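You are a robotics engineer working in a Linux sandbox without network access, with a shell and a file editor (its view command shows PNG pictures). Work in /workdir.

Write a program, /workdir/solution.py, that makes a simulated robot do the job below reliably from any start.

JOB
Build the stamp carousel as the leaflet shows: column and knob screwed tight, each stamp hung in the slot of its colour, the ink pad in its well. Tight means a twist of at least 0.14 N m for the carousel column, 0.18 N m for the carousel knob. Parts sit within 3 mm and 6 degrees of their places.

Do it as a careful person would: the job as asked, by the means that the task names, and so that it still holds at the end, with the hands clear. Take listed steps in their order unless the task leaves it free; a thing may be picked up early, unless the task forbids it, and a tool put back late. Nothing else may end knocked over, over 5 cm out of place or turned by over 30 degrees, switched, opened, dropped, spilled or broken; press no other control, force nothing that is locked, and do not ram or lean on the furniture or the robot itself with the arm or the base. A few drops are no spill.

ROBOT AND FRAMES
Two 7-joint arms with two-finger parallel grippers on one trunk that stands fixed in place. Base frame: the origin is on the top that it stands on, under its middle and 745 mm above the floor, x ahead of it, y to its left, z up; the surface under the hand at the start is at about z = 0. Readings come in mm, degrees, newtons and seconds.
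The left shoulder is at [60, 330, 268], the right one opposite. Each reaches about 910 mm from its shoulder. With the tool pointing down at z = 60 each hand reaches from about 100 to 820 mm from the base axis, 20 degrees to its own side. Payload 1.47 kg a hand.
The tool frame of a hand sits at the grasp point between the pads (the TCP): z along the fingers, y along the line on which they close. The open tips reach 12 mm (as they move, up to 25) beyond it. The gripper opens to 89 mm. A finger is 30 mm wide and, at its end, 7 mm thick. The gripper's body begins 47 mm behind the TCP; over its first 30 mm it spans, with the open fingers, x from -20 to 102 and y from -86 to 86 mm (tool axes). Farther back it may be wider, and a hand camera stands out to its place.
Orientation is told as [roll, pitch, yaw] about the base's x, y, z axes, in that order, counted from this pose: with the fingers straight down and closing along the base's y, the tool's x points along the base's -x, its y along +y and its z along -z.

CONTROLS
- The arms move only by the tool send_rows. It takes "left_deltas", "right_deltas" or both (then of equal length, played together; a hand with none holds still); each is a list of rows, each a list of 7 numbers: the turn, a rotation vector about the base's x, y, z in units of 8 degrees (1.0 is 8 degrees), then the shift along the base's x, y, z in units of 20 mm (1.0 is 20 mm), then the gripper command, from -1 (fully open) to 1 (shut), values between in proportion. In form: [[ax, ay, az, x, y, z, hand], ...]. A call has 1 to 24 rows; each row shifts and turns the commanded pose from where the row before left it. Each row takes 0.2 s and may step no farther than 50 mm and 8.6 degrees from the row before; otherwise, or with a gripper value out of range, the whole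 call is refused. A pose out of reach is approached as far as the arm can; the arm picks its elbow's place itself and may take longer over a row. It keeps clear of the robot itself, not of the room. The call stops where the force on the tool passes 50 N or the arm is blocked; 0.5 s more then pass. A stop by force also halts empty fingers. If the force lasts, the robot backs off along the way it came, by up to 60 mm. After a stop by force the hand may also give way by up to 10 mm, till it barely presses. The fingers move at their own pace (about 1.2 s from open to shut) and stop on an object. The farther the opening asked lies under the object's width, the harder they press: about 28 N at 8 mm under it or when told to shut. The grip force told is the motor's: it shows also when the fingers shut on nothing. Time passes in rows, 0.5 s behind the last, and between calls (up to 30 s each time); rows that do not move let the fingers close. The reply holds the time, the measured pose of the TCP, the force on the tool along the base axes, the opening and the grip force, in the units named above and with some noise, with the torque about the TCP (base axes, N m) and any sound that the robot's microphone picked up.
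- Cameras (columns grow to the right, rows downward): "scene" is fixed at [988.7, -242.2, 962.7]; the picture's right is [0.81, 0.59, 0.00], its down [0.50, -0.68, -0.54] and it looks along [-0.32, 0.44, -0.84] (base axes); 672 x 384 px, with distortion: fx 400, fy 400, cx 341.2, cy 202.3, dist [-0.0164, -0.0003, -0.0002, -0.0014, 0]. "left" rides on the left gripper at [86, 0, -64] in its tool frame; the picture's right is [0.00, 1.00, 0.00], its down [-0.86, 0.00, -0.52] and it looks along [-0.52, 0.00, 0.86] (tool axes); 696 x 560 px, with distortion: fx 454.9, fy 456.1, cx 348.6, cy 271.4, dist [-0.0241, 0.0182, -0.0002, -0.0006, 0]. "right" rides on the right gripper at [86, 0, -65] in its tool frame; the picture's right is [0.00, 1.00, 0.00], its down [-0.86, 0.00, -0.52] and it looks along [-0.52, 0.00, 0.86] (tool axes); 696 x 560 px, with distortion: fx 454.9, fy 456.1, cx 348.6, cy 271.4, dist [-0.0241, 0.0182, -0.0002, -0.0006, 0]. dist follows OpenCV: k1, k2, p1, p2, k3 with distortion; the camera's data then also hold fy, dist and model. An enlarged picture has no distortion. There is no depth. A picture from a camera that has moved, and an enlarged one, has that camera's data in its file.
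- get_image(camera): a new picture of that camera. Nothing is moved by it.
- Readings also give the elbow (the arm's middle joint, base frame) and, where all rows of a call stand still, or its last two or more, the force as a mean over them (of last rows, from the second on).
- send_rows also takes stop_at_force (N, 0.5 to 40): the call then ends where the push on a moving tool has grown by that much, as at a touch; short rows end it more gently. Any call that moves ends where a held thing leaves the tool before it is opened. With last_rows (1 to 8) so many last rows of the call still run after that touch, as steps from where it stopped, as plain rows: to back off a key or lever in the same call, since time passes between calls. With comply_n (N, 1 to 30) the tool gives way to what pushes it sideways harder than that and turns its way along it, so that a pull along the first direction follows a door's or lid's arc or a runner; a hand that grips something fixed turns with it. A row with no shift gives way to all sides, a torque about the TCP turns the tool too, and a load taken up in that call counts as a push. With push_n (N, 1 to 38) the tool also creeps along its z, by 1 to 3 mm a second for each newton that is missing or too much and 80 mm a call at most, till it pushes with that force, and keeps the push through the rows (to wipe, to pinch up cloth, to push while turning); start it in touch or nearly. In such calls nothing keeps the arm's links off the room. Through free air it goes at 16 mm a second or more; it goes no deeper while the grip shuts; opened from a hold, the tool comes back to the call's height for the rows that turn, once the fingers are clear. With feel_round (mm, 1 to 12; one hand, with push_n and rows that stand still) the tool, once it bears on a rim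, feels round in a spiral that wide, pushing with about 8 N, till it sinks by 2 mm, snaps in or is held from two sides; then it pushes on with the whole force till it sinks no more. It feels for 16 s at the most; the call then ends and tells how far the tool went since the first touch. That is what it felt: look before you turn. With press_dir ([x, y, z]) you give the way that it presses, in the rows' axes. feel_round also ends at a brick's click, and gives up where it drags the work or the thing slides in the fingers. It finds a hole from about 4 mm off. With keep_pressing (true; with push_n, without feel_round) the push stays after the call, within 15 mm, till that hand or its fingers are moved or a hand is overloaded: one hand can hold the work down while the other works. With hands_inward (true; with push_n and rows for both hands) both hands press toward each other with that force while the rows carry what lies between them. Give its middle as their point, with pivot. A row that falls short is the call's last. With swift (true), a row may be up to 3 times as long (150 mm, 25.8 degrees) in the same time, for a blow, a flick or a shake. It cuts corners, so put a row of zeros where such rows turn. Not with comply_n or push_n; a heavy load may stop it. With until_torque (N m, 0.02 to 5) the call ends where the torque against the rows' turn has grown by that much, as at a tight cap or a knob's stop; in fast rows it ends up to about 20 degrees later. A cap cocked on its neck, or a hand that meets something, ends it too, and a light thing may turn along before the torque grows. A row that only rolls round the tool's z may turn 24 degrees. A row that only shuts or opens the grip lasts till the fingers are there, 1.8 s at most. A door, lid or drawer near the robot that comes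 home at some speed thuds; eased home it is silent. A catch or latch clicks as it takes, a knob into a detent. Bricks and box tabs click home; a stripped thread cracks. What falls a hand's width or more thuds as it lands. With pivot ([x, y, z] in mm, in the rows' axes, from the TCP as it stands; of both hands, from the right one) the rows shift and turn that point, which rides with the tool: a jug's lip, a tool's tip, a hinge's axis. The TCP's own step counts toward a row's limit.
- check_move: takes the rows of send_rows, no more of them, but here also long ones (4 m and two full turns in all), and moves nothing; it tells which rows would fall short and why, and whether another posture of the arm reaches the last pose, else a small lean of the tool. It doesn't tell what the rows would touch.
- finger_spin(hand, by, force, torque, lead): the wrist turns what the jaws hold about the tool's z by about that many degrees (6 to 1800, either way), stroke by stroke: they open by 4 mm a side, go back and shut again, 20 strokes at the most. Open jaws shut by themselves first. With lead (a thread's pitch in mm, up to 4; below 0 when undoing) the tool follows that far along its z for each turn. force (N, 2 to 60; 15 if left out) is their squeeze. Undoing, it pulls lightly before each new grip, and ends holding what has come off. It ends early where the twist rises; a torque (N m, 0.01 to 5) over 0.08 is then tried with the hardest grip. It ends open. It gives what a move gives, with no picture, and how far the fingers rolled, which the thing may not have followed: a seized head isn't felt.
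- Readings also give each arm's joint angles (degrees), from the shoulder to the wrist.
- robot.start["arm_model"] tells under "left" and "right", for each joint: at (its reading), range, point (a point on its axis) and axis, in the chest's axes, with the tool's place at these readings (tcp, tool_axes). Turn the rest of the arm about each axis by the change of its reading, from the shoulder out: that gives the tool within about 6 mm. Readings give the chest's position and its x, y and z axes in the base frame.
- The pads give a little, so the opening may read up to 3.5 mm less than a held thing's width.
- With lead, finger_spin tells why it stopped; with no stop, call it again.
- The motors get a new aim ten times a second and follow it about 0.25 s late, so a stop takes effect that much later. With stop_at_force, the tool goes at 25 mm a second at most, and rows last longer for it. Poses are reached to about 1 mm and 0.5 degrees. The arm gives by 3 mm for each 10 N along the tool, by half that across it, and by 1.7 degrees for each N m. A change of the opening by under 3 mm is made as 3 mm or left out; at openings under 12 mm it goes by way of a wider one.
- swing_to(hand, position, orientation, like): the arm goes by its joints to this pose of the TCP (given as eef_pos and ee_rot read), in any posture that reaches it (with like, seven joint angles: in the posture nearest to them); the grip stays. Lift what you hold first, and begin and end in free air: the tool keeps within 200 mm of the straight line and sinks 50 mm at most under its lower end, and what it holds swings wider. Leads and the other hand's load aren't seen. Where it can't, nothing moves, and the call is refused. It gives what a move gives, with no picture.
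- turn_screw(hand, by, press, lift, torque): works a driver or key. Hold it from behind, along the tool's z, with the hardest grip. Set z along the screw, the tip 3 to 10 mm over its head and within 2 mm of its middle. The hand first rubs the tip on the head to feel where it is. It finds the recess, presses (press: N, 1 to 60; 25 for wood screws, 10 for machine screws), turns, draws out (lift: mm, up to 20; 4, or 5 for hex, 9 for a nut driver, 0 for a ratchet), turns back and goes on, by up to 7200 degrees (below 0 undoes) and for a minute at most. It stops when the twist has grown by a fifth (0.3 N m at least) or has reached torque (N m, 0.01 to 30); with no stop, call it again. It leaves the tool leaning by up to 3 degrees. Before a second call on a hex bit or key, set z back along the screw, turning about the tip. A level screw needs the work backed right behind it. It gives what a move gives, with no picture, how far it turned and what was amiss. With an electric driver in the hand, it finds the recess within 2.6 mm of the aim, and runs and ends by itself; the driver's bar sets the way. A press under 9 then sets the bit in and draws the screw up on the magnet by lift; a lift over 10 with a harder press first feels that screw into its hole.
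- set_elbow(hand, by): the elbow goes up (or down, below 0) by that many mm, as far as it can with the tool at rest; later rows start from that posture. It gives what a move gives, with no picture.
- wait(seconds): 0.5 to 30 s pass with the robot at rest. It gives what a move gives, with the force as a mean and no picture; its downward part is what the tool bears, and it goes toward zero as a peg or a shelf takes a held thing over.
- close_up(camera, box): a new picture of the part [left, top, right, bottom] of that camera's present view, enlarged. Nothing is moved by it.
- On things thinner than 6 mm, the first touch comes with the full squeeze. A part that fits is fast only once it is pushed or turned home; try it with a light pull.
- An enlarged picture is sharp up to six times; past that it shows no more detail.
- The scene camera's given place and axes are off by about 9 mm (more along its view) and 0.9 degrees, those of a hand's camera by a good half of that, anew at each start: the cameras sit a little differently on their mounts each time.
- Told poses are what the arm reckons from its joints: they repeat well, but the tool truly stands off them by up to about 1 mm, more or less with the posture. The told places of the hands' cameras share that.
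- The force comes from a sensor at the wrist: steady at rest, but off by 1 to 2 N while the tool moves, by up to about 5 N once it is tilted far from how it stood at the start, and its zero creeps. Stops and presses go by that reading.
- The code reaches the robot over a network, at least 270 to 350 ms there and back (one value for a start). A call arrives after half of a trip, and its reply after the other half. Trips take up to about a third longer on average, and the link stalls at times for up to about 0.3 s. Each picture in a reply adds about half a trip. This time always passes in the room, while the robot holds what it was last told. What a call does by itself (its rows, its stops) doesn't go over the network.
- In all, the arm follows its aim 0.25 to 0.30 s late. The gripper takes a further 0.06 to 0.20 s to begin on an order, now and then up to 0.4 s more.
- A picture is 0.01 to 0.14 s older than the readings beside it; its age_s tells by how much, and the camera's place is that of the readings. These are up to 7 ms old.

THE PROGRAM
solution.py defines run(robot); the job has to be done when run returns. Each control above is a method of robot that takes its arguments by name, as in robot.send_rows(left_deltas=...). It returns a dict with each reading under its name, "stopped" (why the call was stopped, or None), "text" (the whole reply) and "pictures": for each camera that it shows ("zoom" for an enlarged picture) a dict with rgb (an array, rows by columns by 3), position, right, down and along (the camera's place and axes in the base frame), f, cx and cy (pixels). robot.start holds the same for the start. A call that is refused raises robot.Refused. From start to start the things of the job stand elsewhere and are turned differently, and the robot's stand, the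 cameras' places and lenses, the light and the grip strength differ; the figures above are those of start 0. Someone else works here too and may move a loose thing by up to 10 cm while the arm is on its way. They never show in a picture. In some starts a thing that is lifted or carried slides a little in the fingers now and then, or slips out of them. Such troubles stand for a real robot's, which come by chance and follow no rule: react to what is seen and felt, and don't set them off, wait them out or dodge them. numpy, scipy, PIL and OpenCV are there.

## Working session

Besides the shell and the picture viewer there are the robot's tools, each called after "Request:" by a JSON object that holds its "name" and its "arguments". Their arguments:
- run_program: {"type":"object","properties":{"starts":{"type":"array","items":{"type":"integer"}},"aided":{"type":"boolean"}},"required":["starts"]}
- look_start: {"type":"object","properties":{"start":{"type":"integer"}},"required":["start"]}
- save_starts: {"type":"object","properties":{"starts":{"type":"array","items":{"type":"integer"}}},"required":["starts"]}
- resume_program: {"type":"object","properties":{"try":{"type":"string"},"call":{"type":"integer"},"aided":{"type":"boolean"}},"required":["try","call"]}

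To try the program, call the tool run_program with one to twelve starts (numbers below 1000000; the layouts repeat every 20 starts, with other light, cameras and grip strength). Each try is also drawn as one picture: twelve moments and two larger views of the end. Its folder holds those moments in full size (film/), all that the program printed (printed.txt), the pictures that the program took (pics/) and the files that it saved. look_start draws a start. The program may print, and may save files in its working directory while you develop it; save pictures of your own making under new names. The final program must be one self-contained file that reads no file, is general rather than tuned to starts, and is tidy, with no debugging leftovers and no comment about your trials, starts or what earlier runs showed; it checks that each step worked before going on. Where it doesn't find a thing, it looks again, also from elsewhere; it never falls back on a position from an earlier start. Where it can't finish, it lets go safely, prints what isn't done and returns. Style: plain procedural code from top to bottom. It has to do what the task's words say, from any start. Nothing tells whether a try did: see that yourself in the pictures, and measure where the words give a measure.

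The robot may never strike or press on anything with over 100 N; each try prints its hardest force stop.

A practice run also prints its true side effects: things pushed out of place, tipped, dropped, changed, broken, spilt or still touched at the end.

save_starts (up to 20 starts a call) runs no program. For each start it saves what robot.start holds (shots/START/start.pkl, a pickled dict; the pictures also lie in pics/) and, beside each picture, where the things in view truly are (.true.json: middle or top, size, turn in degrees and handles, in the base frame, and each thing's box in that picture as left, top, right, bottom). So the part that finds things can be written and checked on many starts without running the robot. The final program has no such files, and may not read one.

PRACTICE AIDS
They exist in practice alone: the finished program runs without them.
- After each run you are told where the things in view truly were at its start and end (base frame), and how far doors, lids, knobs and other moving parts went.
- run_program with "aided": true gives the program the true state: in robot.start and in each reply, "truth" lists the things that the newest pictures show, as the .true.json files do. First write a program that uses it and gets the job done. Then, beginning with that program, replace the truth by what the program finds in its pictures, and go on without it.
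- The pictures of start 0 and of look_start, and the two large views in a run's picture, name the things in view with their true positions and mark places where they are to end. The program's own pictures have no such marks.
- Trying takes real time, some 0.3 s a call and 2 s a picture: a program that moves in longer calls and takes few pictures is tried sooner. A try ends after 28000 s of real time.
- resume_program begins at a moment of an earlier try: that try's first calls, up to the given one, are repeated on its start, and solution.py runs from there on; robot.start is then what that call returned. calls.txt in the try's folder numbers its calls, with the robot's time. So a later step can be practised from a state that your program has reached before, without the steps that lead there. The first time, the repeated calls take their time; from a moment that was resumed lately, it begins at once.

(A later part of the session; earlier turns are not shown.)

```bash
cd /workdir; python3 dev/t75.py 053; grep -h "twists" runs/053_start*/out.txt | cut -c1-200; grep -n "blocked" -B12 -A6 runs/053_start1108/out.txt | cut -c1-200
```

```text
009 grip 21 n2 col excess -10 read 18 in 12 | then   0 knob excess   9 read 19 in 25
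101 grip 28 n2 col excess   0 read 24 in 12 | then   0 knob excess  16 read 26 in 25
103 grip 28 n2 col excess   0 read 25 in 12 | then   0 knob excess  10 read 28 in 15
105 grip 28 n2 col excess  -6 read 18 in 12 | then   0 knob excess  10 read 26 in 25
106 grip 28 n2 col excess   0 read 23 in 12 | then   0 knob excess  24 read 24 in 25
108 grip 28 n2 col excess   0 read 29 in 9 | then   0 knob excess  11 read 27 in 16
97 249s twists [0.0 -0.0 3.4 3.9 8.1 9.3 14.1 19.3 15.7 10.9 9.3 7.3 1.4] rest -0.01 -0.02 T[553.0, 213.0, 78.0] y52.0 t0
277 655s twists [0.0 2.0 -0.0 1.0 2.0 2.0 3.0 4.0 9.0 13.0 15.0 12.9 11.0 13.0 22.0 16.9 14.9 15.0 16.0 18.0 16.0 15.0 16.0 17.9 20.0 15.9] rest -0.02 -0.04 T[553.0, 213.0, 141.0] y9.0 t0
99 256s twists [0.0 3.2 4.9 9.0 15.3 16.1 20.2 21.1 27.0 18.2 19.1 15.0 11.1] rest 0.03 0.01 T[568.0, 281.0, 78.0] y33.0 t0
274 641s twists [0.0 2.0 1.0 1.0 3.0 6.0 11.0 20.0 21.0 23.0 19.0 25.0 21.0 20.0 25.0 26.0 24.0 22.0 19.0 23.0 27.0 23.0 21.0 23.0 24.0 28.0] rest -0.01 -0.00 T[568.0, 281.0, 141.0] y156.0 t0
102 260s twists [0.0 5.4 6.8 14.3 21.6 20.3 21.2 15.0 11.3 7.4 15.4 23.6 26.6] rest -0.02 -0.01 T[592.0, 315.0, 78.0] y45.0 t0
277 664s twists [0.0 1.0 3.0 3.0 2.0 0.0 3.0 5.0 10.0 13.0 18.0 21.0 22.0 23.0 30.0 26.0] rest -0.00 -0.00 T[592.0, 315.0, 141.0] y41.0 t0
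98 263s twists [0.0 3.0 6.0 11.0 16.7 19.5 15.9 12.0 8.0 2.0 3.7 14.8 20.7] rest 0.01 0.00 T[524.0, 315.0, 78.0] y46.0 t0
277 648s twists [0.0 3.0 2.0 2.0 2.0 2.0 4.0 2.0 3.0 5.0 8.0 12.9 16.9 23.9 21.9 19.0 18.0 25.0 26.0 21.0 20.0 17.0 28.0 21.0 20.0 25.0] rest -0.00 0.01 T[524.0, 315.0, 141.0] y79.0 t0
98 259s twists [0.0 8.1 12.0 8.9 18.8 26.1 18.8 27.2 16.9 18.6 17.5 13.8 4.8] rest 0.02 0.03 T[552.0, 287.0, 78.0] y38.0 t0
269 622s twists [0.0 2.0 1.0 2.8 2.9 0.9 3.0 2.0 -0.0 1.0 3.0 3.0 3.0 4.0 4.0 6.0 7.0 9.0 13.0 17.0 22.0 19.0 21.0 21.0 23.0 25.0] rest -0.01 -0.00 T[552.0, 287.0, 141.0] y-95.0 t0
97 264s twists [0.0 0.4 7.6 8.7 12.8 20.5 23.0 21.9 27.2 30.4] rest 0.00 0.00 T[571.0, 226.0, 78.0] y31.0 t0
259 614s twists [0.0 1.0 2.0 3.0 3.9 1.9 2.8 2.8 3.8 4.8 4.8 7.9 13.9 17.8 23.8 28.9 25.9] rest -0.01 -0.01 T[571.0, 226.0, 141.0] y-45.0 t0
206-307 714s found <teal stamp [418.1 553.7 23.0] t94.0>66 y-52.0> E[-0.6 -1.0 -0.1] t94 y-27.0
207-310 722s gripped teal stamp 0.00 21.70 28.00
208-313 726s rest <teal stamp [526.3 -66.9 13.8] t90.0>60 y-29.9> 19.69 [-120.00 [3.5 -2.0 0.0]]
209-314 734s   at left [549.9 -25.8 114.2] [-120.00 [3.5 -2.0 0.0]] err [0.0 -0.2 0.0] j [23.6 34.0 17.3 90.5 -16.2 58.2 106.9] est [32.85 57.08 99.87]
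210-315 734s held <teal stamp [-47.6 -0.0 15.0] t88.1>-0 y104.8> 0.74 was <teal stamp [-48.5 0.1 14.0] t86.0>-0 y118.6> E[-0.3 -0.3 1.0] t87 y-28.0
211-317 740s    >> send_rows stopped in row 12 (left hand): the force on the tool changed by as much as was asked; the commanded pose now lies on the row's line, as far along as the tool got
212-317 740s touch 35.40 <teal stamp [526.2 -66.8 23.6] t90.1>60 y-31.4> [-0.3 0.6 0.1]
213-320 745s plan teal stamp relay left [38 59 22 7.50] 45 3.74 [556.7 -14.6 39.3] [59.73 [-38.9 22.7 0.0]]
214-322 756s    >> send_rows the left upper arm leant on something, up to 49 N
215-322 756s   at left [588.8 40.4 103.0] [59.73 [-38.9 22.7 0.0]] err [3.0 1.1 1.9] j [-26.9 64.4 62.7 83.8 -10.6 64.6 -95.8] est [43.53 75.71 -126.17]
216-324 756s seen <teal stamp [526.8 -65.6 23.0] t94.0>60 y-59.3> 1.00 was <teal stamp [526.2 -66.8 23.6] t90.1>60 y-31.4> E[-0.1 0.3 -0.1] t94 y-33.0
217-324 756s found <teal stamp [526.8 -65.6 23.0] t94.0>60 y-59.3> E[-0.1 0.3 -0.1] t94 y-33.0
218:325 759s    >> send_rows the left upper arm leant on something, up to 57 N | stopped in row 3 (left hand): the arm was blocked (upper arm on something outside); the commanded pose is now the measu
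219:325 759s TROUBLE stopped in row 3 (left hand): the arm was blocked (upper arm on something outside); the commanded pose is now the measured one
220-328 766s    >> set_elbow left hand out of reach, approached as far as the arm can: row 1
221-329 771s   at left [585.9 223.0 266.0] [168.49 [0.0 -0.0 0.0]] err [-0.2 0.0 0.6] j [7.3 11.5 4.6 96.4 -0.8 71.9 0.6] est [11.67 72.06 0.00]
222-330 771s slots <wheel [571.0 226.0 76.0] t0.1>7 y-15.8> 0.96 0.51 E[0.1 -0.0 -0.0] t0 y-16.0
223-330 771s found <wheel [571.0 226.0 76.0] t0.1>7 y-15.8> E[0.1 -0.0 -0.0] t0 y-16.0
224-330 771s plan teal stamp relay left [38 59 22 7.50] 45 3.85 [557.3 -13.4 37.6] [59.71 [-38.9 22.7 0.0]]
225-331 779s   at left [589.4 41.5 101.3] [59.71 [-38.9 22.7 0.0]] err [0.1 -0.3 0.1] j [-6.7 47.2 29.2 83.5 24.3 67.3 -116.2] est [43.76 75.69 -126.33]
```

```bash
cd /workdir && grep -l "leant" runs/0[3-5]*_start*/out.txt; grep -h "leant" runs/0[3-5]*_start*/out.txt | cut -c1-150; grep -n "elbow" dev/p[1-9].py | cut -c1-170
```

```text
runs/033_start409/out.txt
runs/050_start1001/out.txt
runs/050_start1009/out.txt
runs/053_start1108/out.txt
510 1130s    >> send_rows the left upper arm leant on something, up to 8 N
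511 1132s    >> send_rows the left upper arm leant on something, up to 7 N
512 1134s    >> send_rows the left upper arm leant on something, up to 8 N
516 1131s    >> send_rows the left upper arm leant on something, up to 30 N
443 980s    >> send_rows the left upper arm leant on something, up to 5 N
322 756s    >> send_rows the left upper arm leant on something, up to 49 N
325 759s    >> send_rows the left upper arm leant on something, up to 57 N | stopped in row 3 (left hand): the arm was blocked (upper arm on something
dev/p1.py:183:    """Estimates the arm's posture at this pose, elbow up; None if it is out of reach."""
dev/p1.py:194:        elbow = SHOULDER[hand] + UPPER_ARM * (np.cos(rise) * ahead + np.sin(rise) * UP)
dev/p1.py:195:        out = forearm = turn(np.cross(UP, ahead) * 12.75) @ unit(wrist - elbow)
dev/p1.py:198:    return {"elbow": elbow, "wrist": wrist, "bearing": bearing(ahead),
dev/p1.py:297:def raise_elbow(hand):
dev/p1.py:298:    """A high elbow keeps the upper arm off the leaflet and the wrist within its range."""
dev/p1.py:300:    if not arm or reading(hand, "elbow")[2] < arm["elbow"][2] - 7.0:
dev/p1.py:301:        order("set_elbow", hand=hand, by=120)
dev/p4.py:76:    forearm = np.linspace(arm["wrist"], arm["elbow"], 8)[:5]
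dev/p4.py:122:    raise_elbow(hand)
```

```bash
cd /workdir && sed -n 185,232p runs/053_start1108/out.txt | cut -c1-190; grep -n "pad" runs/053_start1103/out.txt | cut -c1-190 | head -60
```

```text
282 664s slid 0.00 -2.21 1.62 E[0.3 0.2 0.6] t0 y-78.0
285 669s    >> send_rows stopped in row 5 (left hand): the force on the tool changed by as much as was asked; the commanded pose now lies on the row's line, as far along as the tool got
285 669s hung <yellow stamp [627.8 210.7 43.1] t0.3>32 y-88.0> <yellow stamp [627.6 210.7 42.6] t0.0>0 y-15.0> [-0.1 -0.5 0.5]
289 673s in place? <yellow stamp [627.5 210.6 44.5] t0.1>-13 y-15.1> 0.98 0.78 1.90 [-0.1 -0.0 1.9] E[0.5 -0.4 1.5] t0 y-71.0
289 673s found <yellow stamp [627.5 210.6 44.5] t0.1>-13 y-15.1> E[0.5 -0.4 1.5] t0 y-71.0
289 673s plan teal stamp direct left [38 59 22 7.50] 0 0.00 [411.4 543.0 74.0] [180.00 [-0.0 -0.0 0.0]]
290 680s   at left [411.4 543.0 164.0] [180.00 [-0.0 -0.0 0.0]] err [0.6 0.1 -0.1] j [-14.1 -6.6 -16.7 135.2 -2.6 51.2 -29.0] est [-6.44 51.13 -31.22]
292 680s seen <teal stamp [411.9 542.9 8.0] t0.0>-158 y-3.1> 1.09 was <teal stamp [411.4 543.0 8.0] t0.0>168 y-0.7> E[-0.1 -0.1 0.0] t0 y1.0
292 680s found <teal stamp [411.9 542.9 8.0] t0.0>-158 y-3.1> E[-0.1 -0.1 0.0] t0 y1.0
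295 688s gripped teal stamp 0.00 22.00 28.60
298 692s    >> send_rows stopped in row 3 (left hand): the held thing left the tool; the commanded pose is now the measured one
298 692s TROUBLE the teal stamp slipped out of the fingers
301 699s   at left [585.9 223.0 266.0] [168.49 [0.0 -0.0 0.0]] err [0.6 -0.9 -0.0] j [6.0 11.8 6.2 96.1 -1.2 72.0 1.0] est [11.67 72.06 -0.00]
302 699s slots <wheel [570.8 226.1 76.0] t0.1>19 y-15.8> 0.96 0.52 E[-0.1 0.1 0.0] t0 y-16.0
302 699s found <wheel [570.8 226.1 76.0] t0.1>19 y-15.8> E[-0.1 0.1 0.0] t0 y-16.0
303 704s   at left [401.7 593.3 309.3] [-78.84 [0.0 -0.0 0.0]] err [-0.0 -0.1 -0.0] j [-20.1 -9.6 -16.1 113.5 -2.7 76.0 65.7] est [-9.37 75.64 63.55]
304 704s doubt <teal stamp [411.7 542.6 0.0] t0.1>0 y-3.1> [<teal stamp [409.1 543.4 8.0] t0.0>39 y-3.1> 0.03] E[-19.3 -39.4 9.0] t94 y-27.0
304 704s score 0.80
304 704s found <teal stamp [418.6 555.0 23.0] t94.0>65 y-47.7> E[0.0 0.3 -0.1] t94 y-27.0
304 704s plan teal stamp relay left [38 59 22 7.50] 0 1.89 [438.7 599.0 36.6] [-114.52 [0.0 -0.0 0.0]]
307 714s seen <teal stamp [418.1 553.7 23.0] t94.0>66 y-52.0> 0.96 was <teal stamp [418.6 555.0 23.0] t94.0>65 y-47.7> E[-0.6 -1.0 -0.1] t94 y-27.0
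307 714s found <teal stamp [418.1 553.7 23.0] t94.0>66 y-52.0> E[-0.6 -1.0 -0.1] t94 y-27.0
310 722s gripped teal stamp 0.00 21.70 28.00
313 726s rest <teal stamp [526.3 -66.9 13.8] t90.0>60 y-29.9> 19.69 [-120.00 [3.5 -2.0 0.0]]
314 734s   at left [549.9 -25.8 114.2] [-120.00 [3.5 -2.0 0.0]] err [0.0 -0.2 0.0] j [23.6 34.0 17.3 90.5 -16.2 58.2 106.9] est [32.85 57.08 99.87]
315 734s held <teal stamp [-47.6 -0.0 15.0] t88.1>-0 y104.8> 0.74 was <teal stamp [-48.5 0.1 14.0] t86.0>-0 y118.6> E[-0.3 -0.3 1.0] t87 y-28.0
317 740s    >> send_rows stopped in row 12 (left hand): the force on the tool changed by as much as was asked; the commanded pose now lies on the row's line, as far along as the tool got
317 740s touch 35.40 <teal stamp [526.2 -66.8 23.6] t90.1>60 y-31.4> [-0.3 0.6 0.1]
320 745s plan teal stamp relay left [38 59 22 7.50] 45 3.74 [556.7 -14.6 39.3] [59.73 [-38.9 22.7 0.0]]
322 756s    >> send_rows the left upper arm leant on something, up to 49 N
322 756s   at left [588.8 40.4 103.0] [59.73 [-38.9 22.7 0.0]] err [3.0 1.1 1.9] j [-26.9 64.4 62.7 83.8 -10.6 64.6 -95.8] est [43.53 75.71 -126.17]
324 756s seen <teal stamp [526.8 -65.6 23.0] t94.0>60 y-59.3> 1.00 was <teal stamp [526.2 -66.8 23.6] t90.1>60 y-31.4> E[-0.1 0.3 -0.1] t94 y-33.0
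324 756s found <teal stamp [526.8 -65.6 23.0] t94.0>60 y-59.3> E[-0.1 0.3 -0.1] t94 y-33.0
325 759s    >> send_rows the left upper arm leant on something, up to 57 N | stopped in row 3 (left hand): the arm was blocked (upper arm on something outside); the commanded pose is now the
325 759s TROUBLE stopped in row 3 (left hand): the arm was blocked (upper arm on something outside); the commanded pose is now the measured one
328 766s    >> set_elbow left hand out of reach, approached as far as the arm can: row 1
329 771s   at left [585.9 223.0 266.0] [168.49 [0.0 -0.0 0.0]] err [-0.2 0.0 0.6] j [7.3 11.5 4.6 96.4 -0.8 71.9 0.6] est [11.67 72.06 0.00]
330 771s slots <wheel [571.0 226.0 76.0] t0.1>7 y-15.8> 0.96 0.51 E[0.1 -0.0 -0.0] t0 y-16.0
330 771s found <wheel [571.0 226.0 76.0] t0.1>7 y-15.8> E[0.1 -0.0 -0.0] t0 y-16.0
330 771s plan teal stamp relay left [38 59 22 7.50] 45 3.85 [557.3 -13.4 37.6] [59.71 [-38.9 22.7 0.0]]
331 779s   at left [589.4 41.5 101.3] [59.71 [-38.9 22.7 0.0]] err [0.1 -0.3 0.1] j [-6.7 47.2 29.2 83.5 24.3 67.3 -116.2] est [43.76 75.69 -126.33]
333 779s seen <teal stamp [526.8 -65.6 23.0] t94.0>60 y-59.2> 0.98 was <teal stamp [526.8 -65.6 23.0] t94.0>60 y-59.3> E[-0.1 0.3 -0.1] t94 y-33.0
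333 779s found <teal stamp [526.8 -65.6 23.0] t94.0>60 y-59.2> E[-0.1 0.3 -0.1] t94 y-33.0
336 787s gripped teal stamp 0.00 21.70 28.40
339 791s rest <teal stamp [484.0 -50.0 0.0] t0.0>-80 y-87.2> 5.23 [-80.00 [-48.4 -8.4 0.0]]
340 793s    >> set_elbow left hand out of reach, approached as far as the arm can: row 1
342 803s   at left [480.9 -32.4 142.3] [-80.00 [-48.4 -8.4 0.0]] err [0.4 -0.2 0.2] j [20.5 12.3 13.5 127.6 85.2 31.0 59.2] est [11.87 33.56 58.73]
343 803s held <teal stamp [33.2 0.6 52.0] t132.7>-179 y-168.4> 0.79 was <teal stamp [33.1 0.1 52.4] t130.9>-180 y-169.2> E[-0.8 1.0 0.4] t1 y-135.0
28:33 78s found <pad [413.5 587.5 8.0] t0.0>67 y172.5> E[0.5 0.5 0.0] t0 y173.0
209:310 726s doubt <pad [413.5 587.5 8.0] t0.0>67 y172.5> [<pad [413.3 586.8 8.0] t0.0>55 y172.5> 0.22] E[0.5 0.5 0.0] t0 y173.0
210:310 726s not found [[pad [None 0.00]]]
225:332 769s not found [[pad [None 0.00]]]
240:353 808s not found [[pad [None 0.00]]]
256:376 853s not found [[pad [None 0.00]]]
271:400 901s not found [[pad [None 0.00]]]
292:426 956s not found [[pad [None 0.00]]]
304:444 996s not found [[pad [None 0.00]]]
315:461 1035s not found [[pad [None 0.00]]]
330:484 1086s not found [[pad [None 0.00]]]
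341:500 1120s not found [[pad [None 0.00]]]
352:517 1158s not found [[pad [None 0.00]]]
390:546 1213s found <pad [414.9 582.4 0.0] t0.0>104 y172.5> E[1.9 -4.6 -8.0] t0 y173.0
391:546 1213s plan pad direct left [0 20 77 -2] 0 2.92 [414.9 582.4 28.6] [172.47 [-0.0 -0.0 0.0]]
393:548 1218s doubt <pad [414.9 582.4 0.0] t0.0>104 y172.5> [<pad [419.7 586.3 8.5] t9.5>-4 y172.7> 0.35] E[1.9 -4.6 -8.0] t0 y173.0
395:548 1218s found <pad [413.5 587.2 8.0] t0.0>12 y172.6> E[0.5 0.2 0.0] t0 y173.0
396:549 1218s seen <pad [413.4 587.2 8.0] t0.0>5 y172.6> 0.96 was <pad [414.9 582.4 0.0] t0.0>104 y172.5> E[0.4 0.2 0.0] t0 y173.0
397:549 1218s found <pad [413.4 587.2 8.0] t0.0>5 y172.6> E[0.4 0.2 0.0] t0 y173.0
398:552 1227s gripped pad 0.00 76.80 26.90
404:561 1247s found <pad [590.2 177.1 5.1] t7.8>79 y99.3> E[-1.5 -4.6 -7.0] t0 y100.0
405:561 1247s TROUBLE the hands cannot get at the pad
407:565 1252s found <pad [590.2 177.3 4.8] t7.3>78 y99.2> E[-1.5 -4.5 -7.3] t0 y100.0
408:565 1252s TROUBLE the hands cannot get at the pad
410:569 1256s found <pad [590.0 177.5 4.9] t7.2>75 y99.2> E[-1.6 -4.3 -7.2] t0 y100.0
411:569 1256s TROUBLE the hands cannot get at the pad
413:573 1260s found <pad [590.3 177.2 4.7] t7.2>79 y99.2> E[-1.5 -4.5 -7.4] t0 y100.0
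414:573 1260s TROUBLE the hands cannot get at the pad
416:577 1268s found <pad [590.2 177.2 4.6] t7.1>80 y99.2> E[-1.6 -4.5 -7.5] t0 y100.0
417:577 1268s TROUBLE the hands cannot get at the pad
418:581 1276s not found [[pad [<pad [592.6 183.4 14.6] t2.2>-95 y99.3> 0.38]]]
419:581 1276s not found [[pad [<pad [592.6 183.4 14.6] t2.2>-95 y99.3> 0.38]]]
421:583 1288s not found [[pad [<pad [592.9 181.1 17.3] t0.0>87 y99.4> 0.38]]]
422:583 1288s not found [[pad [<pad [592.5 182.6 13.8] t0.5>-77 y99.3> 0.42]]]
424:585 1297s not found [[pad [<pad [590.9 181.2 8.0] t0.0>54 y99.4> 0.44]]]
425:585 1297s not found [[pad [<pad [592.7 182.5 13.8] t0.4>-159 y99.3> 0.41]]]
427:587 1304s not found [[pad [<pad [592.2 179.5 19.4] t3.8>89 y99.4> 0.40]]]
428:587 1304s not found [[pad [<pad [592.7 182.2 13.3] t1.0>96 y99.3> 0.46]]]
430:589 1313s not found [[pad [None 0.00]]]
431:589 1313s not found [[pad [<pad [592.8 182.1 13.3] t1.1>126 y99.4> 0.43]]]
433:591 1318s not found [[pad [<pad [594.3 161.3 27.8] t90.0>97 y-173.2> 0.46]]]
434:591 1318s not found [[pad [<pad [303.5 -260.1 22.2] t177.3>149 y84.5> 0.35]]]
437:594 1338s not found [[pad [None 0.00]]]
438:594 1338s not found [[pad [<pad [594.3 161.3 27.8] t90.0>97 y-173.2> 0.46]]]
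441:597 1353s not found [[pad [None 0.00]]]
442:597 1353s not found [[pad [<pad [594.3 161.3 27.8] t90.0>97 y-173.2> 0.46]]]
444:599 1362s not found [[pad [None 0.00]]]
445:599 1362s not found [[pad [None 0.00]]]
447:602 1369s doubt <pad [590.2 177.2 4.6] t7.1>80 y99.2> [<pad [585.9 172.3 11.8] t15.5>-27 y111.9> 0.29] E[-1.6 -4.5 -7.5] t0 y100.0
449:602 1369s found <pad [591.7 205.0 -0.0] t0.0>164 y99.3> E[-0.3 22.0 -12.0] t0 y100.0
450:602 1369s TROUBLE the hands cannot get at the pad
453:607 1381s doubt <pad [591.7 205.0 -0.0] t0.0>164 y99.3> [<pad [592.7 206.0 -0.0] t0.0>131 y97.8> 0.08] E[-0.3 22.0 -12.0] t0 y100.0
454:607 1381s not found [[pad [<pad [590.2 180.4 8.0] t2.8>5 y98.6> 0.47]]]
455:607 1381s not found [[pad [<pad [590.2 180.4 8.0] t2.8>5 y98.6> 0.47]]]
457:609 1390s doubt <pad [591.7 205.0 -0.0] t0.0>164 y99.3> [<pad [589.1 197.7 8.1] t13.0>-62 y99.6> 0.36] E[-0.3 22.0 -12.0] t0 y100.0
458:609 1390s not found [[pad [<pad [594.0 181.8 14.5] t2.3>155 y98.7> 0.43]]]
459:609 1390s not found [[pad [<pad [592.6 182.6 13.1] t0.3>-113 y99.3> 0.39]]]
461:611 1398s doubt <pad [591.7 205.0 -0.0] t0.0>164 y99.3> [<pad [593.4 204.0 6.0] t8.3>2 y99.4> 0.04] E[-0.3 22.0 -12.0] t0 y100.0
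462:611 1398s not found [[pad [<pad [590.7 181.2 8.0] t0.0>51 y99.4> 0.44]]]
463:611 1398s not found [[pad [<pad [592.3 182.2 12.9] t0.5>90 y99.3> 0.40]]]
```

```bash
cd /workdir && sed -n 397,406p runs/053_start1103/out.txt | cut -c1-220; echo ...; sed -n 464,530p runs/053_start1103/out.txt | grep -v "  at left" | cut -c1-170
```

```text
549 1218s found <pad [413.4 587.2 8.0] t0.0>5 y172.6> E[0.4 0.2 0.0] t0 y173.0
552 1227s gripped pad 0.00 76.80 26.90
557 1238s    >> send_rows stopped in row 1 (left hand): the held thing left the tool; the commanded pose is now the measured one
557 1238s   at left [592.0 182.4 68.8] [98.97 [0.1 -0.4 0.0]] err [-0.2 0.6 -0.5] j [8.4 27.0 7.6 108.9 -4.7 43.9 -62.4] est [26.89 44.01 -65.31]
557 1238s TROUBLE stopped in row 1 (left hand): the held thing left the tool; the commanded pose is now the measured one
560 1247s   at left [621.9 225.1 290.2] [-125.45 [0.0 -0.0 0.0]] err [0.1 1.3 -0.6] j [16.2 18.9 -7.1 82.7 2.3 78.5 63.5] est [18.83 78.62 65.13]
561 1247s score 0.97
561 1247s found <pad [590.2 177.1 5.1] t7.8>79 y99.3> E[-1.5 -4.6 -7.0] t0 y100.0
561 1247s TROUBLE the hands cannot get at the pad
565 1252s score 0.87
...
613 1406s doubt <pad [591.7 205.0 -0.0] t0.0>164 y99.3> [<pad [590.4 198.6 10.0] t3.6>89 y98.9> 0.19] E[-0.3 22.0 -12.0] t0 y100.0
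613 1406s not found [[pad [<pad [592.6 184.5 10.0] t3.6>-62 y99.7> 0.38]]]
613 1406s not found [[pad [<pad [592.8 182.0 13.5] t1.4>105 y99.4> 0.40]]]
615 1415s not found [[pad [<pad [596.8 162.8 30.4] t90.0>104 y13.6> 0.46]]]
615 1415s not found [[pad [<pad [592.8 182.2 13.5] t1.3>138 y99.4> 0.42]]]
617 1432s not found [[pad [None 0.00]]]
617 1432s not found [[pad [<pad [592.6 184.5 10.0] t3.6>-62 y99.7> 0.38]]]
619 1446s not found [[pad [None 0.00]]]
619 1446s not found [[pad [<pad [596.8 162.8 30.4] t90.0>104 y13.6> 0.46]]]
621 1457s   at right [620.0 -120.0 300.0] [180.00 [0.0 -0.0 0.0]] err [0.1 1.1 0.1] j [-0.5 28.3 30.9 70.8 -14.4 84.7 28.6] est [25.27 83.14 -20.56]
622 1457s not found [[pad [None 0.00]]]
622 1457s not found [[pad [None 0.00]]]
623 1462s   at right [380.0 -480.0 300.0] [154.89 [0.0 -0.0 0.0]] err [-0.5 -0.7 -0.2] j [-34.5 -24.7 7.5 128.8 3.4 75.9 -3.1] est [-24.52 75.63 0.00]
625 1464s not found [[pad [None 0.00]]]
625 1464s not found [[pad [None 0.00]]]
627 1469s   at right [540.0 -260.0 300.0] [90.00 [0.0 -0.0 0.0]] err [0.0 0.1 0.5] j [-29.4 1.5 38.3 103.6 -1.0 75.3 99.1] est [1.06 75.05 -98.30]
628 1469s not found [[pad [<pad [592.8 197.5 3.7] t4.7>167 y98.2> 0.48]]]
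628 1469s not found [[pad [<pad [592.8 197.5 3.7] t4.7>167 y98.2> 0.48]]]
629 1476s   at right [380.0 -480.0 300.0] [154.89 [0.0 -0.0 0.0]] err [-0.4 -0.9 -0.6] j [-34.4 -25.0 7.4 129.2 3.4 75.4 -3.6] est [-24.52 75.63 0.00]
631 1479s not found [[pad [None 0.00]]]
631 1479s not found [[pad [<pad [592.8 197.5 3.7] t4.7>167 y98.2> 0.48]]]
631 1479s score 0.40
631 1479s found <pad [592.3 182.2 12.9] t0.5>90 y99.3> E[0.3 -0.7 0.9] t0 y100.0
631 1479s plan pad direct left [0 20 77 -2] 0 1.16 [592.3 182.5 41.6] [99.33 [-0.5 0.0 0.0]]
635 1497s seen <pad [593.0 182.9 13.0] t0.0>166 y99.4> 1.23 was <pad [592.3 182.2 12.9] t0.5>90 y99.3> E[1.0 -0.1 1.0] t0 y100.0
635 1497s found <pad [593.0 182.9 13.0] t0.0>166 y99.4> E[1.0 -0.1 1.0] t0 y100.0
638 1505s gripped pad 0.00 76.80 27.10
643 1511s held <pad [-0.5 -0.6 32.3] t179.9>93 y-179.7> 0.97 was <pad [-0.6 -0.0 29.2] t179.7>5 y-180.0> E[0.6 -0.5 1.9] t1 y99.0
644 1511s base <base [599.7 270.5 0.0] t0.0>137 y-81.2> 0.88 [0.8 0.8 0.0]
644 1511s found <base [599.7 270.5 0.0] t0.0>137 y-81.2> E[0.7 0.5 0.0] t0 y-81.0
646 1516s    >> send_rows stopped in row 13 (left hand): the force on the tool changed by as much as was asked; the commanded pose now lies on the row's line, as far alon
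646 1516s lowered 7.91 1.91 [0.2 -0.1 -0.1] E[0.8 -0.6 1.9] t0 y99.0
650 1521s in place? <pad [593.7 183.2 13.5] t0.2>99 y-81.2> 1.00 0.98 1.67 [0.8 -0.2 1.5] E[0.7 -0.8 1.5] t0 y99.0
650 1521s found <pad [593.0 183.4 13.5] t0.0>137 y-81.2> E[-0.0 -0.6 1.5] t0 y99.0
652 1525s slots <wheel [592.4 314.6 76.0] t0.2>159 y-81.9> 0.90 0.35 E[0.3 -0.4 0.0] t0 y-82.0
652 1525s found <wheel [592.4 314.6 76.0] t0.2>159 y-81.9> E[0.3 -0.4 0.0] t0 y-82.0
654 1527s in place? <green stamp [638.1 279.0 43.8] t0.6>21 y-36.9> 0.87 0.62 1.15 [-0.6 -0.8 0.6] E[0.4 -0.9 0.8] t0 y-6.0
654 1527s found <green stamp [638.1 279.0 43.8] t0.6>21 y-36.9> E[0.4 -0.9 0.8] t0 y-6.0
654 1527s in place? <blue stamp [626.9 360.3 43.1] t0.5>-95 y53.1> 0.92 0.71 0.76 [-0.3 -0.7 0.0] E[0.9 0.0 0.1] t0 y-100.0
654 1527s found <blue stamp [626.9 360.3 43.1] t0.5>-95 y53.1> E[0.9 0.0 0.1] t0 y-100.0
654 1527s in place? <teal stamp [650.5 322.5 43.5] t1.8>-5 y8.1> 0.60 0.70 0.82 [0.7 -0.3 0.3] E[2.4 -0.6 0.5] t0 y-18.0
654 1527s found <teal stamp [650.5 322.5 43.5] t1.8>-5 y8.1> E[2.4 -0.6 0.5] t0 y-18.0
654 1527s in place? <yellow stamp [600.6 256.5 44.7] t1.3>52 y-81.9> 0.97 0.74 1.79 [0.1 -0.7 1.6] E[1.0 -1.0 1.7] t0 y115.0
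654 1527s found <yellow stamp [600.6 256.5 44.7] t1.3>52 y-81.9> E[1.0 -1.0 1.7] t0 y115.0
654 1527s in place? <orange stamp [557.9 267.8 42.8] t0.1>-122 y-126.9> 0.97 0.60 0.61 [0.4 -0.4 -0.2] E[-0.1 -0.2 -0.2] t0 y-153.0
654 1527s found <orange stamp [557.9 267.8 42.8] t0.1>-122 y-126.9> E[-0.1 -0.2 -0.2] t0 y-153.0
654 1527s in place? <pink stamp [546.1 349.9 43.4] t0.4>3 y143.1> 0.94 0.57 0.78 [0.1 0.5 0.6] E[0.4 -0.1 0.4] t0 y166.0
654 1527s found <pink stamp [546.1 349.9 43.4] t0.4>3 y143.1> E[0.4 -0.1 0.4] t0 y166.0
654 1527s in place? <red stamp [535.4 306.9 42.7] t0.6>33 y-171.9> 0.96 0.40 0.60 [0.4 0.4 -0.2] E[0.6 0.0 -0.3] t0 y-137.0
654 1527s found <red stamp [535.4 306.9 42.7] t0.6>33 y-171.9> E[0.6 0.0 -0.3] t0 y-137.0
654 1527s in place? <pad [592.9 182.6 12.4] t0.3>-23 y-81.2> 0.93 0.90 0.91 [-0.1 -0.8 0.4] E[-0.0 -1.4 0.4] t0 y99.0
654 1527s found <pad [593.0 183.4 12.4] t0.0>137 y-81.2> E[-0.0 -0.6 0.4] t0 y99.0
654 1527s in place? <purple stamp [584.6 372.5 42.3] t0.4>110 y98.1> 0.95 0.44 0.82 [0.3 0.4 -0.6] E[0.5 -0.4 -0.7] t0 y6.0
654 1527s found <purple stamp [584.6 372.5 42.3] t0.4>110 y98.1> E[0.5 -0.4 -0.7] t0 y6.0
655 1531s real 2334.88 cpu 337.15
```

```bash
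cd /workdir && sed -n 150,345p dev/p1.py
```

```text
    if kind == "leaflet":
        profile = np.vstack([np.linspace(corner, LEAFLET_TOP, 30) for corner in ((0, 0), (-LEAFLET_DEPTH, 0))])
        return [np.array([[x, y, z] for x, z in profile for y in np.linspace(-LEAFLET_HALF, LEAFLET_HALF, 36)])]
    plate = [prism(WHEEL_RADIUS * circle, 0, PLATE_TOP)] if kind == "wheel" else []
    return plate + [prism(outer * circle, low, high) for low, high, _, outer in TUBES[kind]]


def corners_of(thing):
    return thing["pos"] + np.vstack(pieces(thing["kind"])) @ thing["rot"].T


def middle_of(thing):
    corners = corners_of(thing)
    return (corners.min(0) + corners.max(0)) / 2


def lowest(thing):
    return corners_of(thing)[:, 2].min()


def hand_boxes(opening):
    """The hand as boxes in the tool frame, fingers first: their middles and half sizes."""
    tip, face = tip_length(opening), opening / 2
    finger = [(-15.5, 15.5, face, face + 7, tip - 9, tip), (-15.5, 15.5, face, face + 14, -49, tip - 9),
              (-13, 13, face, face + 30, -60, tip - 40), (-8, 8, face, face + 51, -85, tip - 55)]
    bounds = finger + [(x0, x1, -y1, -y0, z0, z1) for x0, x1, y0, y1, z0, z1 in finger]
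    bounds += [(-22, 28, -52, 52, -80, -47), (-57, 40, -53, 53, -180, -80),
               (20, 109, -15, 15, -130, -66), (-48, 48, -48, 48, -292, -180)]
    bounds = np.array(bounds, float).reshape(-1, 3, 2)
    return bounds.mean(2), np.ptp(bounds, axis=2) / 2


def posture(hand, pos, rot):
    """Estimates the arm's posture at this pose, elbow up; None if it is out of reach."""
    along = rot[:, 2]
    out = unit(flat(pos - SHOULDER[hand]))
    for _ in range(5):
        out = unit(out - (out @ along) * along)
        wrist = pos - WRIST_TO_TCP * along - WRIST_OFFSET * out
        line = wrist - SHOULDER[hand]
        span = np.clip(np.linalg.norm(line), 150.0, UPPER_ARM + FOREARM - 0.1)
        rise = np.arcsin(unit(line)[2]) + np.arccos(
            (UPPER_ARM ** 2 + span ** 2 - FOREARM ** 2) / (2 * UPPER_ARM * span))
        ahead = unit(flat(line))
        elbow = SHOULDER[hand] + UPPER_ARM * (np.cos(rise) * ahead + np.sin(rise) * UP)
        out = forearm = turn(np.cross(UP, ahead) * 12.75) @ unit(wrist - elbow)
    if span > UPPER_ARM + FOREARM - 14.0:
        return None
    return {"elbow": elbow, "wrist": wrist, "bearing": bearing(ahead),
            "stoop": 79.8 - np.degrees(rise), "bend": angle_between(forearm, along),
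            "roll": np.degrees(np.arctan2(forearm @ rot[:, 1], forearm @ rot[:, 0]))}


# ---------------------------------------------------------------- moving

def order(name, **arguments):
    try:
        reply = getattr(state["robot"], name)(**arguments)
    except state["robot"].Refused as refusal:
        raise Trouble(f"the robot refused: {refusal}") from None
    if "left_eef_pos" in reply:
        state["readings"] = reply
    return reply


def reading(hand, name):
    return np.array(state["readings"][f"{hand}_{name}"], float)[()]


def tool_pose(hand):
    rot = Rotation.from_euler("xyz", reading(hand, "ee_rot"), degrees=True).as_matrix()
    return reading(hand, "eef_pos"), rot @ TOOL_DOWN


def send(hand, steps, **options):
    """Plays (turn, shift) steps, and returns the last reply; a stop ends them."""
    grip = float(np.clip(1.0 - 2.0 * state["jaws"][hand] / FULL_OPENING, -1.0, 1.0))
    rows = [[*(np.array(t) / 8.0).tolist(), *(np.array(s) / 20.0).tolist(), grip] for t, s in steps]
    for first in range(0, len(rows), 24):
        reply = order("send_rows", **{f"{hand}_deltas": rows[first:first + 24]}, **options)
        if reply["stopped"]:
            break
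    return reply


def stand_still(hand, rows, **options):
    return send(hand, [(np.zeros(3), np.zeros(3))] * rows, **options)


def shift(hand, vector, step=20.0, **options):
    count = max(1, int(np.ceil(np.linalg.norm(vector) / step)))
    return send(hand, [(np.zeros(3), np.array(vector) / count)] * count, **options)


def follow(hand, poses):
    """Takes the tool through these poses, one a row."""
    track = [tool_pose(hand), *poses]
    reply = send(hand, [(turn_vector(rot @ last_rot.T), pos - last)
                        for (last, last_rot), (pos, rot) in zip(track, track[1:])])
    (here, here_rot), (pos, rot) = tool_pose(hand), poses[-1]
    if len(poses) > 6: note("  at", hand, pos, yaw_and_lean(rot), "err", here - pos, "j", reading(hand, "joint angles"), "est", [(posture(hand, pos, rot) or {}).get(k) for k in ("stoop", "bend", "roll")])  #DBG
    if reply["stopped"]:
        raise Trouble(reply["stopped"])
    if np.linalg.norm(here - pos) > 6.0 or np.linalg.norm(turn_vector(here_rot @ rot.T)) > 3.0:
        raise Trouble(f"the {hand} arm fell short")


def move(hand, pos, rot, step=20.0):
    """Goes straight to a pose nearby."""
    start, start_rot = tool_pose(hand)
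    sweep = turn_vector(rot @ start_rot.T)
    count = 1 + int(max(np.linalg.norm(pos - start) / step, np.linalg.norm(sweep) / 6.0))
    follow(hand, [(start + share * (pos - start), turn(share * sweep) @ start_rot)
                  for share in np.linspace(0, 1, count + 1)[1:]])


def turn_about(hand, point, angle):
    """Turns the tool about the plumb line through a point."""
    pos, rot = tool_pose(hand)
    turns = [turn(UP * part) for part in np.linspace(0, angle, 2 + int(abs(angle) / 4.0))[1:]]
    follow(hand, [(point + part @ (pos - point), part @ rot) for part in turns] + 2 * [
        (point + turns[-1] @ (pos - point), turns[-1] @ rot)])


def feel_along(hand, vector, force=4.0, step=2.5, enough=0.0):
    """Moves by a vector until the tool touches something; returns how far it stopped short.

    A touch counts if it comes twice at the same place, or no more than enough before the end.
    """
    goal, way, left = tool_pose(hand)[0] + vector, unit(vector), np.linalg.norm(vector)
    for attempt in range(5):
        stopped = shift(hand, way * left, step, stop_at_force=force)["stopped"]
        before, left = left, (goal - tool_pose(hand)[0]) @ way
        if not stopped:
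            return 0.0
        if left < max(enough, 0.5) or (attempt and before - left < 1.5):
            break
    return max(left, 0.1)


def set_jaws(hand, opening):
    """Asks for this opening, and returns the one that the fingers came to."""
    state["jaws"][hand] = opening
    stand_still(hand, 1)
    return reading(hand, "opening")


def raise_elbow(hand):
    """A high elbow keeps the upper arm off the leaflet and the wrist within its range."""
    arm = posture(hand, *tool_pose(hand))
    if not arm or reading(hand, "elbow")[2] < arm["elbow"][2] - 7.0:
        order("set_elbow", hand=hand, by=120)
```

```bash
cd /workdir && sed -n 1,175p dev/p4.py
```

```text
# ---------------------------------------------------------------- room to move

IMPOSSIBLE = 100.0
MARGINS = (2, 5, 9, 15, 30)
CROWDING = np.array([IMPOSSIBLE, 3.0, 1.5, 0.6, 0.2])  # the cost of coming within each margin
MOST_STOOP = {"left": 57.0, "right": 66.0}  # the left upper arm has to pass over the leaflet
PARKED = {"left": np.array([500.0, 480.0, 300.0]), "right": np.array([380.0, -480.0, 300.0])}


def cells(points):
    index = np.clip(np.round((points[:, :2] - GRID[0, 0]) / 2.0), 0, np.array(GRID.shape[:2]) - 1)
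    return tuple(index.astype(int).T)


def disc(radius):
    return cv2.getStructuringElement(cv2.MORPH_ELLIPSE, (2 * int(np.ceil(radius / 2.0)) + 1,) * 2)


def tops_of(some_things):
    """How high these things stand over each cell of the grid."""
    tops = np.full(GRID.shape[:2], -50.0, np.float32)
    for thing in some_things:
        for corners in pieces(thing["kind"]):
            corners = thing["pos"] + corners @ thing["rot"].T
            outline = ((corners[:, :2] - GRID[0, 0])[:, ::-1] * 8).astype(np.int32)
            heights, layer = np.ceil(corners[:, 2]), np.full_like(tops, -50.0)
            for below, level in zip(np.unique(heights), np.unique(heights)[1:]):
                cv2.fillConvexPoly(layer, cv2.convexHull(outline[heights >= below]), float(level), shift=4)
            tops = np.maximum(tops, layer)
    return tops


def obstacles(without=()):
    """The heights of all that stands on the table, grown by each of the margins."""
    seen, bare = np.moveaxis(state["ground"], -1, 0)[:2]
    clutter = cv2.morphologyEx(((seen > 0.9) & (bare < 0.3)).astype(np.uint8), cv2.MORPH_OPEN, disc(4))
    clutter = cv2.morphologyEx(clutter, cv2.MORPH_CLOSE, disc(8))
    clutter &= tops_of(thing for name, thing in things.items() if name == "base") < 0.0
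    tops = np.where(clutter, CLUTTER_TOP + 25.0 * cv2.erode(clutter, disc(40)), -50.0).astype(np.float32)
    tops = np.maximum(tops, tops_of(thing for name, thing in things.items() if name not in without))
    return np.dstack([cv2.dilate(tops, disc(margin)) + margin for margin in MARGINS])


def roughness():
    """How uneven the table looks at each cell: board edges and pegs stand out."""
    wood, slope = np.moveaxis(state["ground"], -1, 0)[2:]
    return cv2.blur(np.where(wood > 0.9, slope / (wood + 1e-6), 0.035).astype(np.float32), (3, 3))


@functools.cache
def hand_points(opening):
    """Points on the fingers, and points just outside the rest of the hand, in the tool frame."""
    parts = [[], []]
    for index, (middle, half) in enumerate(zip(*hand_boxes(opening))):
        body = index not in (0, 1, 4, 5)
        steps = [np.linspace(-1, 1, 2 + int(2 * size / (11.0 if body else 5.5))) for size in half]
        lattice = np.stack(np.meshgrid(*steps), -1).reshape(-1, 3)
        parts[body].append(middle + lattice[np.abs(lattice).max(1) == 1.0] * (half + 3.0 * body))
    return [np.vstack(part) for part in parts]


def crowding(maps, pos, rot, opening, load=None):
    """How close the hand at this pose, and what it holds, comes to anything."""
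    fingers, body = (pos + points @ rot.T for points in hand_points(round(opening)))
    points = np.vstack([fingers, body] + ([corners_of(in_room(load, pos, rot))] if load else []))
    return CROWDING @ (maps[cells(points)] > points[:, 2:]).any(0) + IMPOSSIBLE * (body[:, 2].min() < BOARD_TOP + 4.0)


def strain(hand, pos, rot, maps):
    """How awkward a pose is for the arm."""
    arm = posture(hand, pos, rot)
    if not arm or not 18.0 < arm["bend"] < 135.0 or arm["stoop"] > MOST_STOOP[hand]:
        return IMPOSSIBLE
    forearm = np.linspace(arm["wrist"], arm["elbow"], 8)[:5]
    return (IMPOSSIBLE * (maps[cells(forearm)][:, -1] > forearm[:, 2] - 55.0).any()
            + (arm["roll"] / 140.0) ** 4 + 0.5 * max(abs(arm["roll"]) - 160.0, 0.0)
            + 0.25 * max(arm["stoop"] - 47.0, 0.0) + 0.1 * max(35.0 - arm["bend"], 0.0))


def pose_cost(hand, positions, rot, opening, maps, load=None):
    """The strain and crowding at the worst of these positions of the tool."""
    cost = max(strain(hand, pos, rot, maps) for pos in positions)
    return cost if cost >= IMPOSSIBLE else cost + max(crowding(maps, pos, rot, opening, load) for pos in positions)


def yaw_sweep(hand, pos, rot):
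    """The turn about the plumb line that takes the tool to a pose within the wrist's range."""
    roll = posture(hand, pos, rot)["roll"] - ROLL_SIGN[hand] * reading(hand, "joint angles")[6]
    return roll + wrap(yaw_and_lean(rot)[0] - yaw_and_lean(tool_pose(hand)[1])[0] - roll)


def route(hand, pos, rot, via):
    """The poses on the way to a pose; the tool turns between the two via points."""
    start, start_rot = tool_pose(hand)
    (yaw, lean), end_lean, sweep = yaw_and_lean(start_rot), yaw_and_lean(rot)[1], yaw_sweep(hand, pos, rot)
    turning = abs(sweep) + np.linalg.norm(end_lean - lean)
    corners = np.column_stack([[start, *via, pos], [0.0, 0.0, 1.0, 1.0]])
    poses = []
    for a, b in zip(corners, corners[1:]):
        count = int(np.ceil(max(np.linalg.norm((b - a)[:3]) / 38.0, (b - a)[3] * turning / 8.0)))
        for *point, share in [*np.linspace(a, b, count + 1)[1:], b][:2 * count]:
            poses.append((np.array(point), tool_rot(yaw + share * sweep, lean + share * (end_lean - lean))))
    return poses or [(pos, rot)]


def drawn_in(hand, point, height, radius):
    """The point, raised to at least this height and brought within this radius of the shoulder."""
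    out = flat(point - SHOULDER[hand])
    return flat(point) - unit(out) * max(np.linalg.norm(out) - radius, 0.0) + UP * max(point[2], height)


def travel(hand, pos, rot):
    """Takes the hand to a pose by the clearest way, with the other hand out of the way."""
    other = "right" if hand == "left" else "left"
    if other in state["at work"]:
        state["at work"].discard(other)
        park(other)
    if not posture(hand, pos, rot):
        raise Trouble(f"the {hand} arm cannot reach there")
    raise_elbow(hand)
    maps, load = obstacles(), state["held"] if state["held"] and state["held"]["hand"] == hand else None
    maps[..., -1] = np.maximum(maps[..., -1], 90.0)
    opening = max(reading(hand, "opening"), state["jaws"][hand])
    ways = {}
    for height in (0.0, 160.0, 210.0, 260.0, 310.0):
        for radius in (900.0, 620.0, 540.0):
            via = [drawn_in(hand, point, height, radius) for point in (tool_pose(hand)[0], pos)]
            key = tuple(np.round(np.concatenate(via)))
            if key not in ways:
                poses = route(hand, pos, rot, via)
                ways[key] = poses, sum(0.02 + crowding(maps, *pose, opening, load)
                                       + 5.0 * (strain(hand, *pose, maps) >= IMPOSSIBLE) for pose in poses)
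    poses, cost = min(ways.values(), key=by_score)
    if cost > 4: note("  way", cost, len(poses))  #DBG
    if cost > IMPOSSIBLE + 3.0 * crowding(maps, *tool_pose(hand), opening, load):
        raise Trouble(f"the {hand} arm has no clear way")
    state["at work"].add(hand)
    follow(hand, poses)


def park(hand):
    travel(hand, PARKED[hand], tool_rot(bearing(PARKED[hand] - SHOULDER[hand]) - 180.0))
    state["at work"].discard(hand)
```

```bash
cd /workdir && for r in 033_start409 050_start1001 050_start1009; do echo == $r; grep "leant" -B7 -A3 runs/$r/out.txt | grep -E "at left|leant|elbow|plan|rest" | cut -c1-200; done; grep -n "LEAFLET" dev/p[1-9].py | cut -c1-190; ls runs/053_start1108; sed -n 1,60p dev/wrap.py
```

```text
== 033_start409
504 1115s plan teal stamp direct left [38 59 22 7.50] 12 2.94 [690.8 713.6 65.6] [-150.00 [6.0 -10.4 0.0]]
506 1124s   at left [674.6 704.3 153.6] [-150.00 [6.0 -10.4 0.0]] err [-0.3 -0.2 0.7] j [-15.0 49.2 -28.0 64.7 24.9 59.5 -13.0] est [45.91 56.23 -1.59]
510 1130s    >> send_rows the left upper arm leant on something, up to 8 N
511 1132s    >> send_rows the left upper arm leant on something, up to 7 N
512 1134s    >> send_rows the left upper arm leant on something, up to 8 N
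514 1137s    >> set_elbow left hand out of reach, approached as far as the arm can: row 1
515 1142s   at left [455.9 239.1 174.2] [165.45 [-3.0 -11.5 0.0]] err [-0.6 0.7 -0.4] j [12.5 -15.9 0.3 146.6 0.5 37.5 -1.9] est [-15.83 37.42 -2.19]
== 050_start1001
505 1100s rest <pink stamp [486.2 -104.8 13.9] t90.0>60 y149.9> 19.78 [-120.00 [16.6 -9.6 0.0]]
507 1109s   at left [487.7 -102.2 113.4] [-120.00 [16.6 -9.6 0.0]] err [0.6 0.8 -0.7] j [30.9 42.6 29.6 80.1 -38.5 74.5 129.6] est [38.75 68.28 120.05]
513 1119s plan pink stamp relay left [38 59 22 7.50] 45 3.09 [516.4 -52.8 38.0] [60.32 [-39.1 22.3 0.0]]
514 1121s    >> set_elbow left hand out of reach, approached as far as the arm can: row 1
516 1131s    >> send_rows the left upper arm leant on something, up to 30 N
516 1131s   at left [547.9 2.5 101.6] [60.32 [-39.1 22.3 0.0]] err [-0.9 0.2 0.2] j [-30.9 67.7 70.4 94.9 -19.5 57.3 -86.0] est [37.81 69.45 -126.25]
== 050_start1009
438 967s plan teal stamp direct left [38 59 22 7.50] 12 2.95 [691.4 713.0 65.6] [-150.00 [6.0 -10.4 0.0]]
439 974s   at left [675.2 703.6 153.6] [-150.00 [6.0 -10.4 0.0]] err [0.9 0.6 0.1] j [-31.8 46.4 0.8 64.9 -0.4 56.8 -1.3] est [45.97 56.27 -1.51]
443 980s    >> send_rows the left upper arm leant on something, up to 5 N
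448 991s   at left [456.4 236.8 174.3] [166.26 [-2.8 -11.5 0.0]] err [-0.1 -0.6 -0.3] j [-9.0 -16.9 22.3 146.3 10.6 37.7 -8.5] est [-15.59 37.55 -0.68]
dev/p1.py:34:LEAFLET_HALF, LEAFLET_DEPTH, LEAFLET_TOP = 210.0, 193.0, (-150.0, 260.0)  # it stands as a wedge
dev/p1.py:151:        profile = np.vstack([np.linspace(corner, LEAFLET_TOP, 30) for corner in ((0, 0), (-LEAFLET_DEPTH, 0))])
dev/p1.py:152:        return [np.array([[x, y, z] for x, z in profile for y in np.linspace(-LEAFLET_HALF, LEAFLET_HALF, 36)])]
dev/p2.py:165:        corner, slope = np.array([0.0, LEAFLET_HALF, 0.0]), np.insert(LEAFLET_TOP, 1, 0.0)
dev/p3.py:142:        if ahead < -8.0 and abs(across) < LEAFLET_HALF:
dev/p3.py:339:        kernel = (np.abs(ahead) < 12.0) * (np.abs(across) < LEAFLET_HALF) * -np.sign(ahead)
calls.txt
film
film.png
log.pkl
out.txt
pics
printed.txt
solution.py

# ---- development wrapper
import time as _time, pickle as _pickle, traceback as _tb, base64 as _b64
_out = [None]
def _fmt(a):
    if isinstance(a, (float, np.floating)): return '%.2f' % a
    if isinstance(a, np.ndarray): return '[' + ' '.join('%.1f' % x for x in a.ravel()) + ']'
    if isinstance(a, (list, tuple)): return '[' + ' '.join(_fmt(x) for x in a) + ']'
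    if isinstance(a, dict) and 'kind' in a: return '<%s %s t%.1f>%.0f y%.1f>' % (a['name'], _fmt(a['pos']), tilt_of(a), bearing(a['rot'][:, 2]), bearing(a['rot'][:, 0]))
    return str(a)
def note(*a):
    s = '%d %.0fs ' % (state.get('ncall', 0), state['readings']['time'] if 'readings' in state else 0) + ' '.join(_fmt(x) for x in a)
    if _out[0]: _out[0].write(s + '\n')
    elif state.get('verbose'): print(s)
_order = order
_SKIP = ('robot', 'readings', 'log', 'snaps', 'truth', 'ground', 'grounds')
def restore():
    import zlib; a, b, g = _pickle.loads(zlib.decompress(_b64.b64decode(SNAP))); state.update(a); things.clear(); things.update(b)
    state['ground'] = np.dstack([cv2.resize(x.astype(np.float32), GRID.shape[1::-1], interpolation=cv2.INTER_NEAREST) for x in g])
def order(name, **k):
    state['snaps'].setdefault(state['ncall'], _pickle.dumps(({a: b for a, b in state.items() if a not in _SKIP}, things)))
    r = _order(name, **k); state['ncall'] = state.get('ncall', 0) + 1
    rd = state['readings']
    state['log'].append((name, k, {a: b for a, b in rd.items() if a not in ('pictures', 'truth')}, r.get('truth'),
                         {c: {a: b for a, b in p.items() if a != 'rgb'} for c, p in r.get('pictures', {}).items()}))
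    if r.get('truth'): state['truth'].update({t['name']: t for t in r['truth']})
    ex = [l for l in r['text'].split('\n') if not l.startswith(('left_', 'right_', 'chest', 'time', 'left joints', 'right joints', 'taken', 'stops so', 'hardest')) and 'times; it has' not in l]
    if ex: note('   >>', name, ' | '.join(ex)[:600])
    return r
def truth(n): return next(t for k, t in state['truth'].items() if n in k)
_run = run
def run(robot):
    _out[0] = open('out.txt', 'w', buffering=1); t = _time.time(); c = _time.process_time()
    state['log'] = []; state['ncall'] = 0; state['snaps'] = {}; state['truth'] = {x['name']: x for x in robot.start.get('truth') or []}
    try:
        if 'main' in globals(): begin(robot); main()
        else: _run(robot)
    except Exception:
        note('CRASH', _tb.format_exc()); print(_tb.format_exc()[-300:])
    note('real', _time.time() - t, 'cpu', _time.process_time() - c)
    state['snaps'].setdefault(state['ncall'], _pickle.dumps(({a: b for a, b in state.items() if a not in _SKIP}, things)))
    _pickle.dump({'snaps': state['snaps'], 'log': state['log'], 'mount': state.get('mount'), 'gain': state.get('gain'), 'things': things, 'ground': state.get('ground')}, open('log.pkl', 'wb'))
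_TN = {'base': 'carousel base', 'pad': 'pad tin'}
def truth_of(n):
    k = _TN.get(n) or (n.split()[0] + ' office' if 'stamp' in n else n)
    t = next((t for a, t in state.get('truth', {}).items() if k in a), None)
    return '' if t is None else 'T%s y%s t%s' % (t['centre'], t['yaw'], t['tilt'])
def against_truth(th):
    n = th['name']; k = _TN.get(n) or (n.split()[0] + ' office' if 'stamp' in n else n)
    t = next((t for a, t in state.get('truth', {}).items() if k in a), None)
    if t is None: return ''
    return 'E%s t%s y%s' % (_fmt(on_axis(th, t['size'][2] / 2) - t['centre']), t['tilt'], t['yaw'])
```

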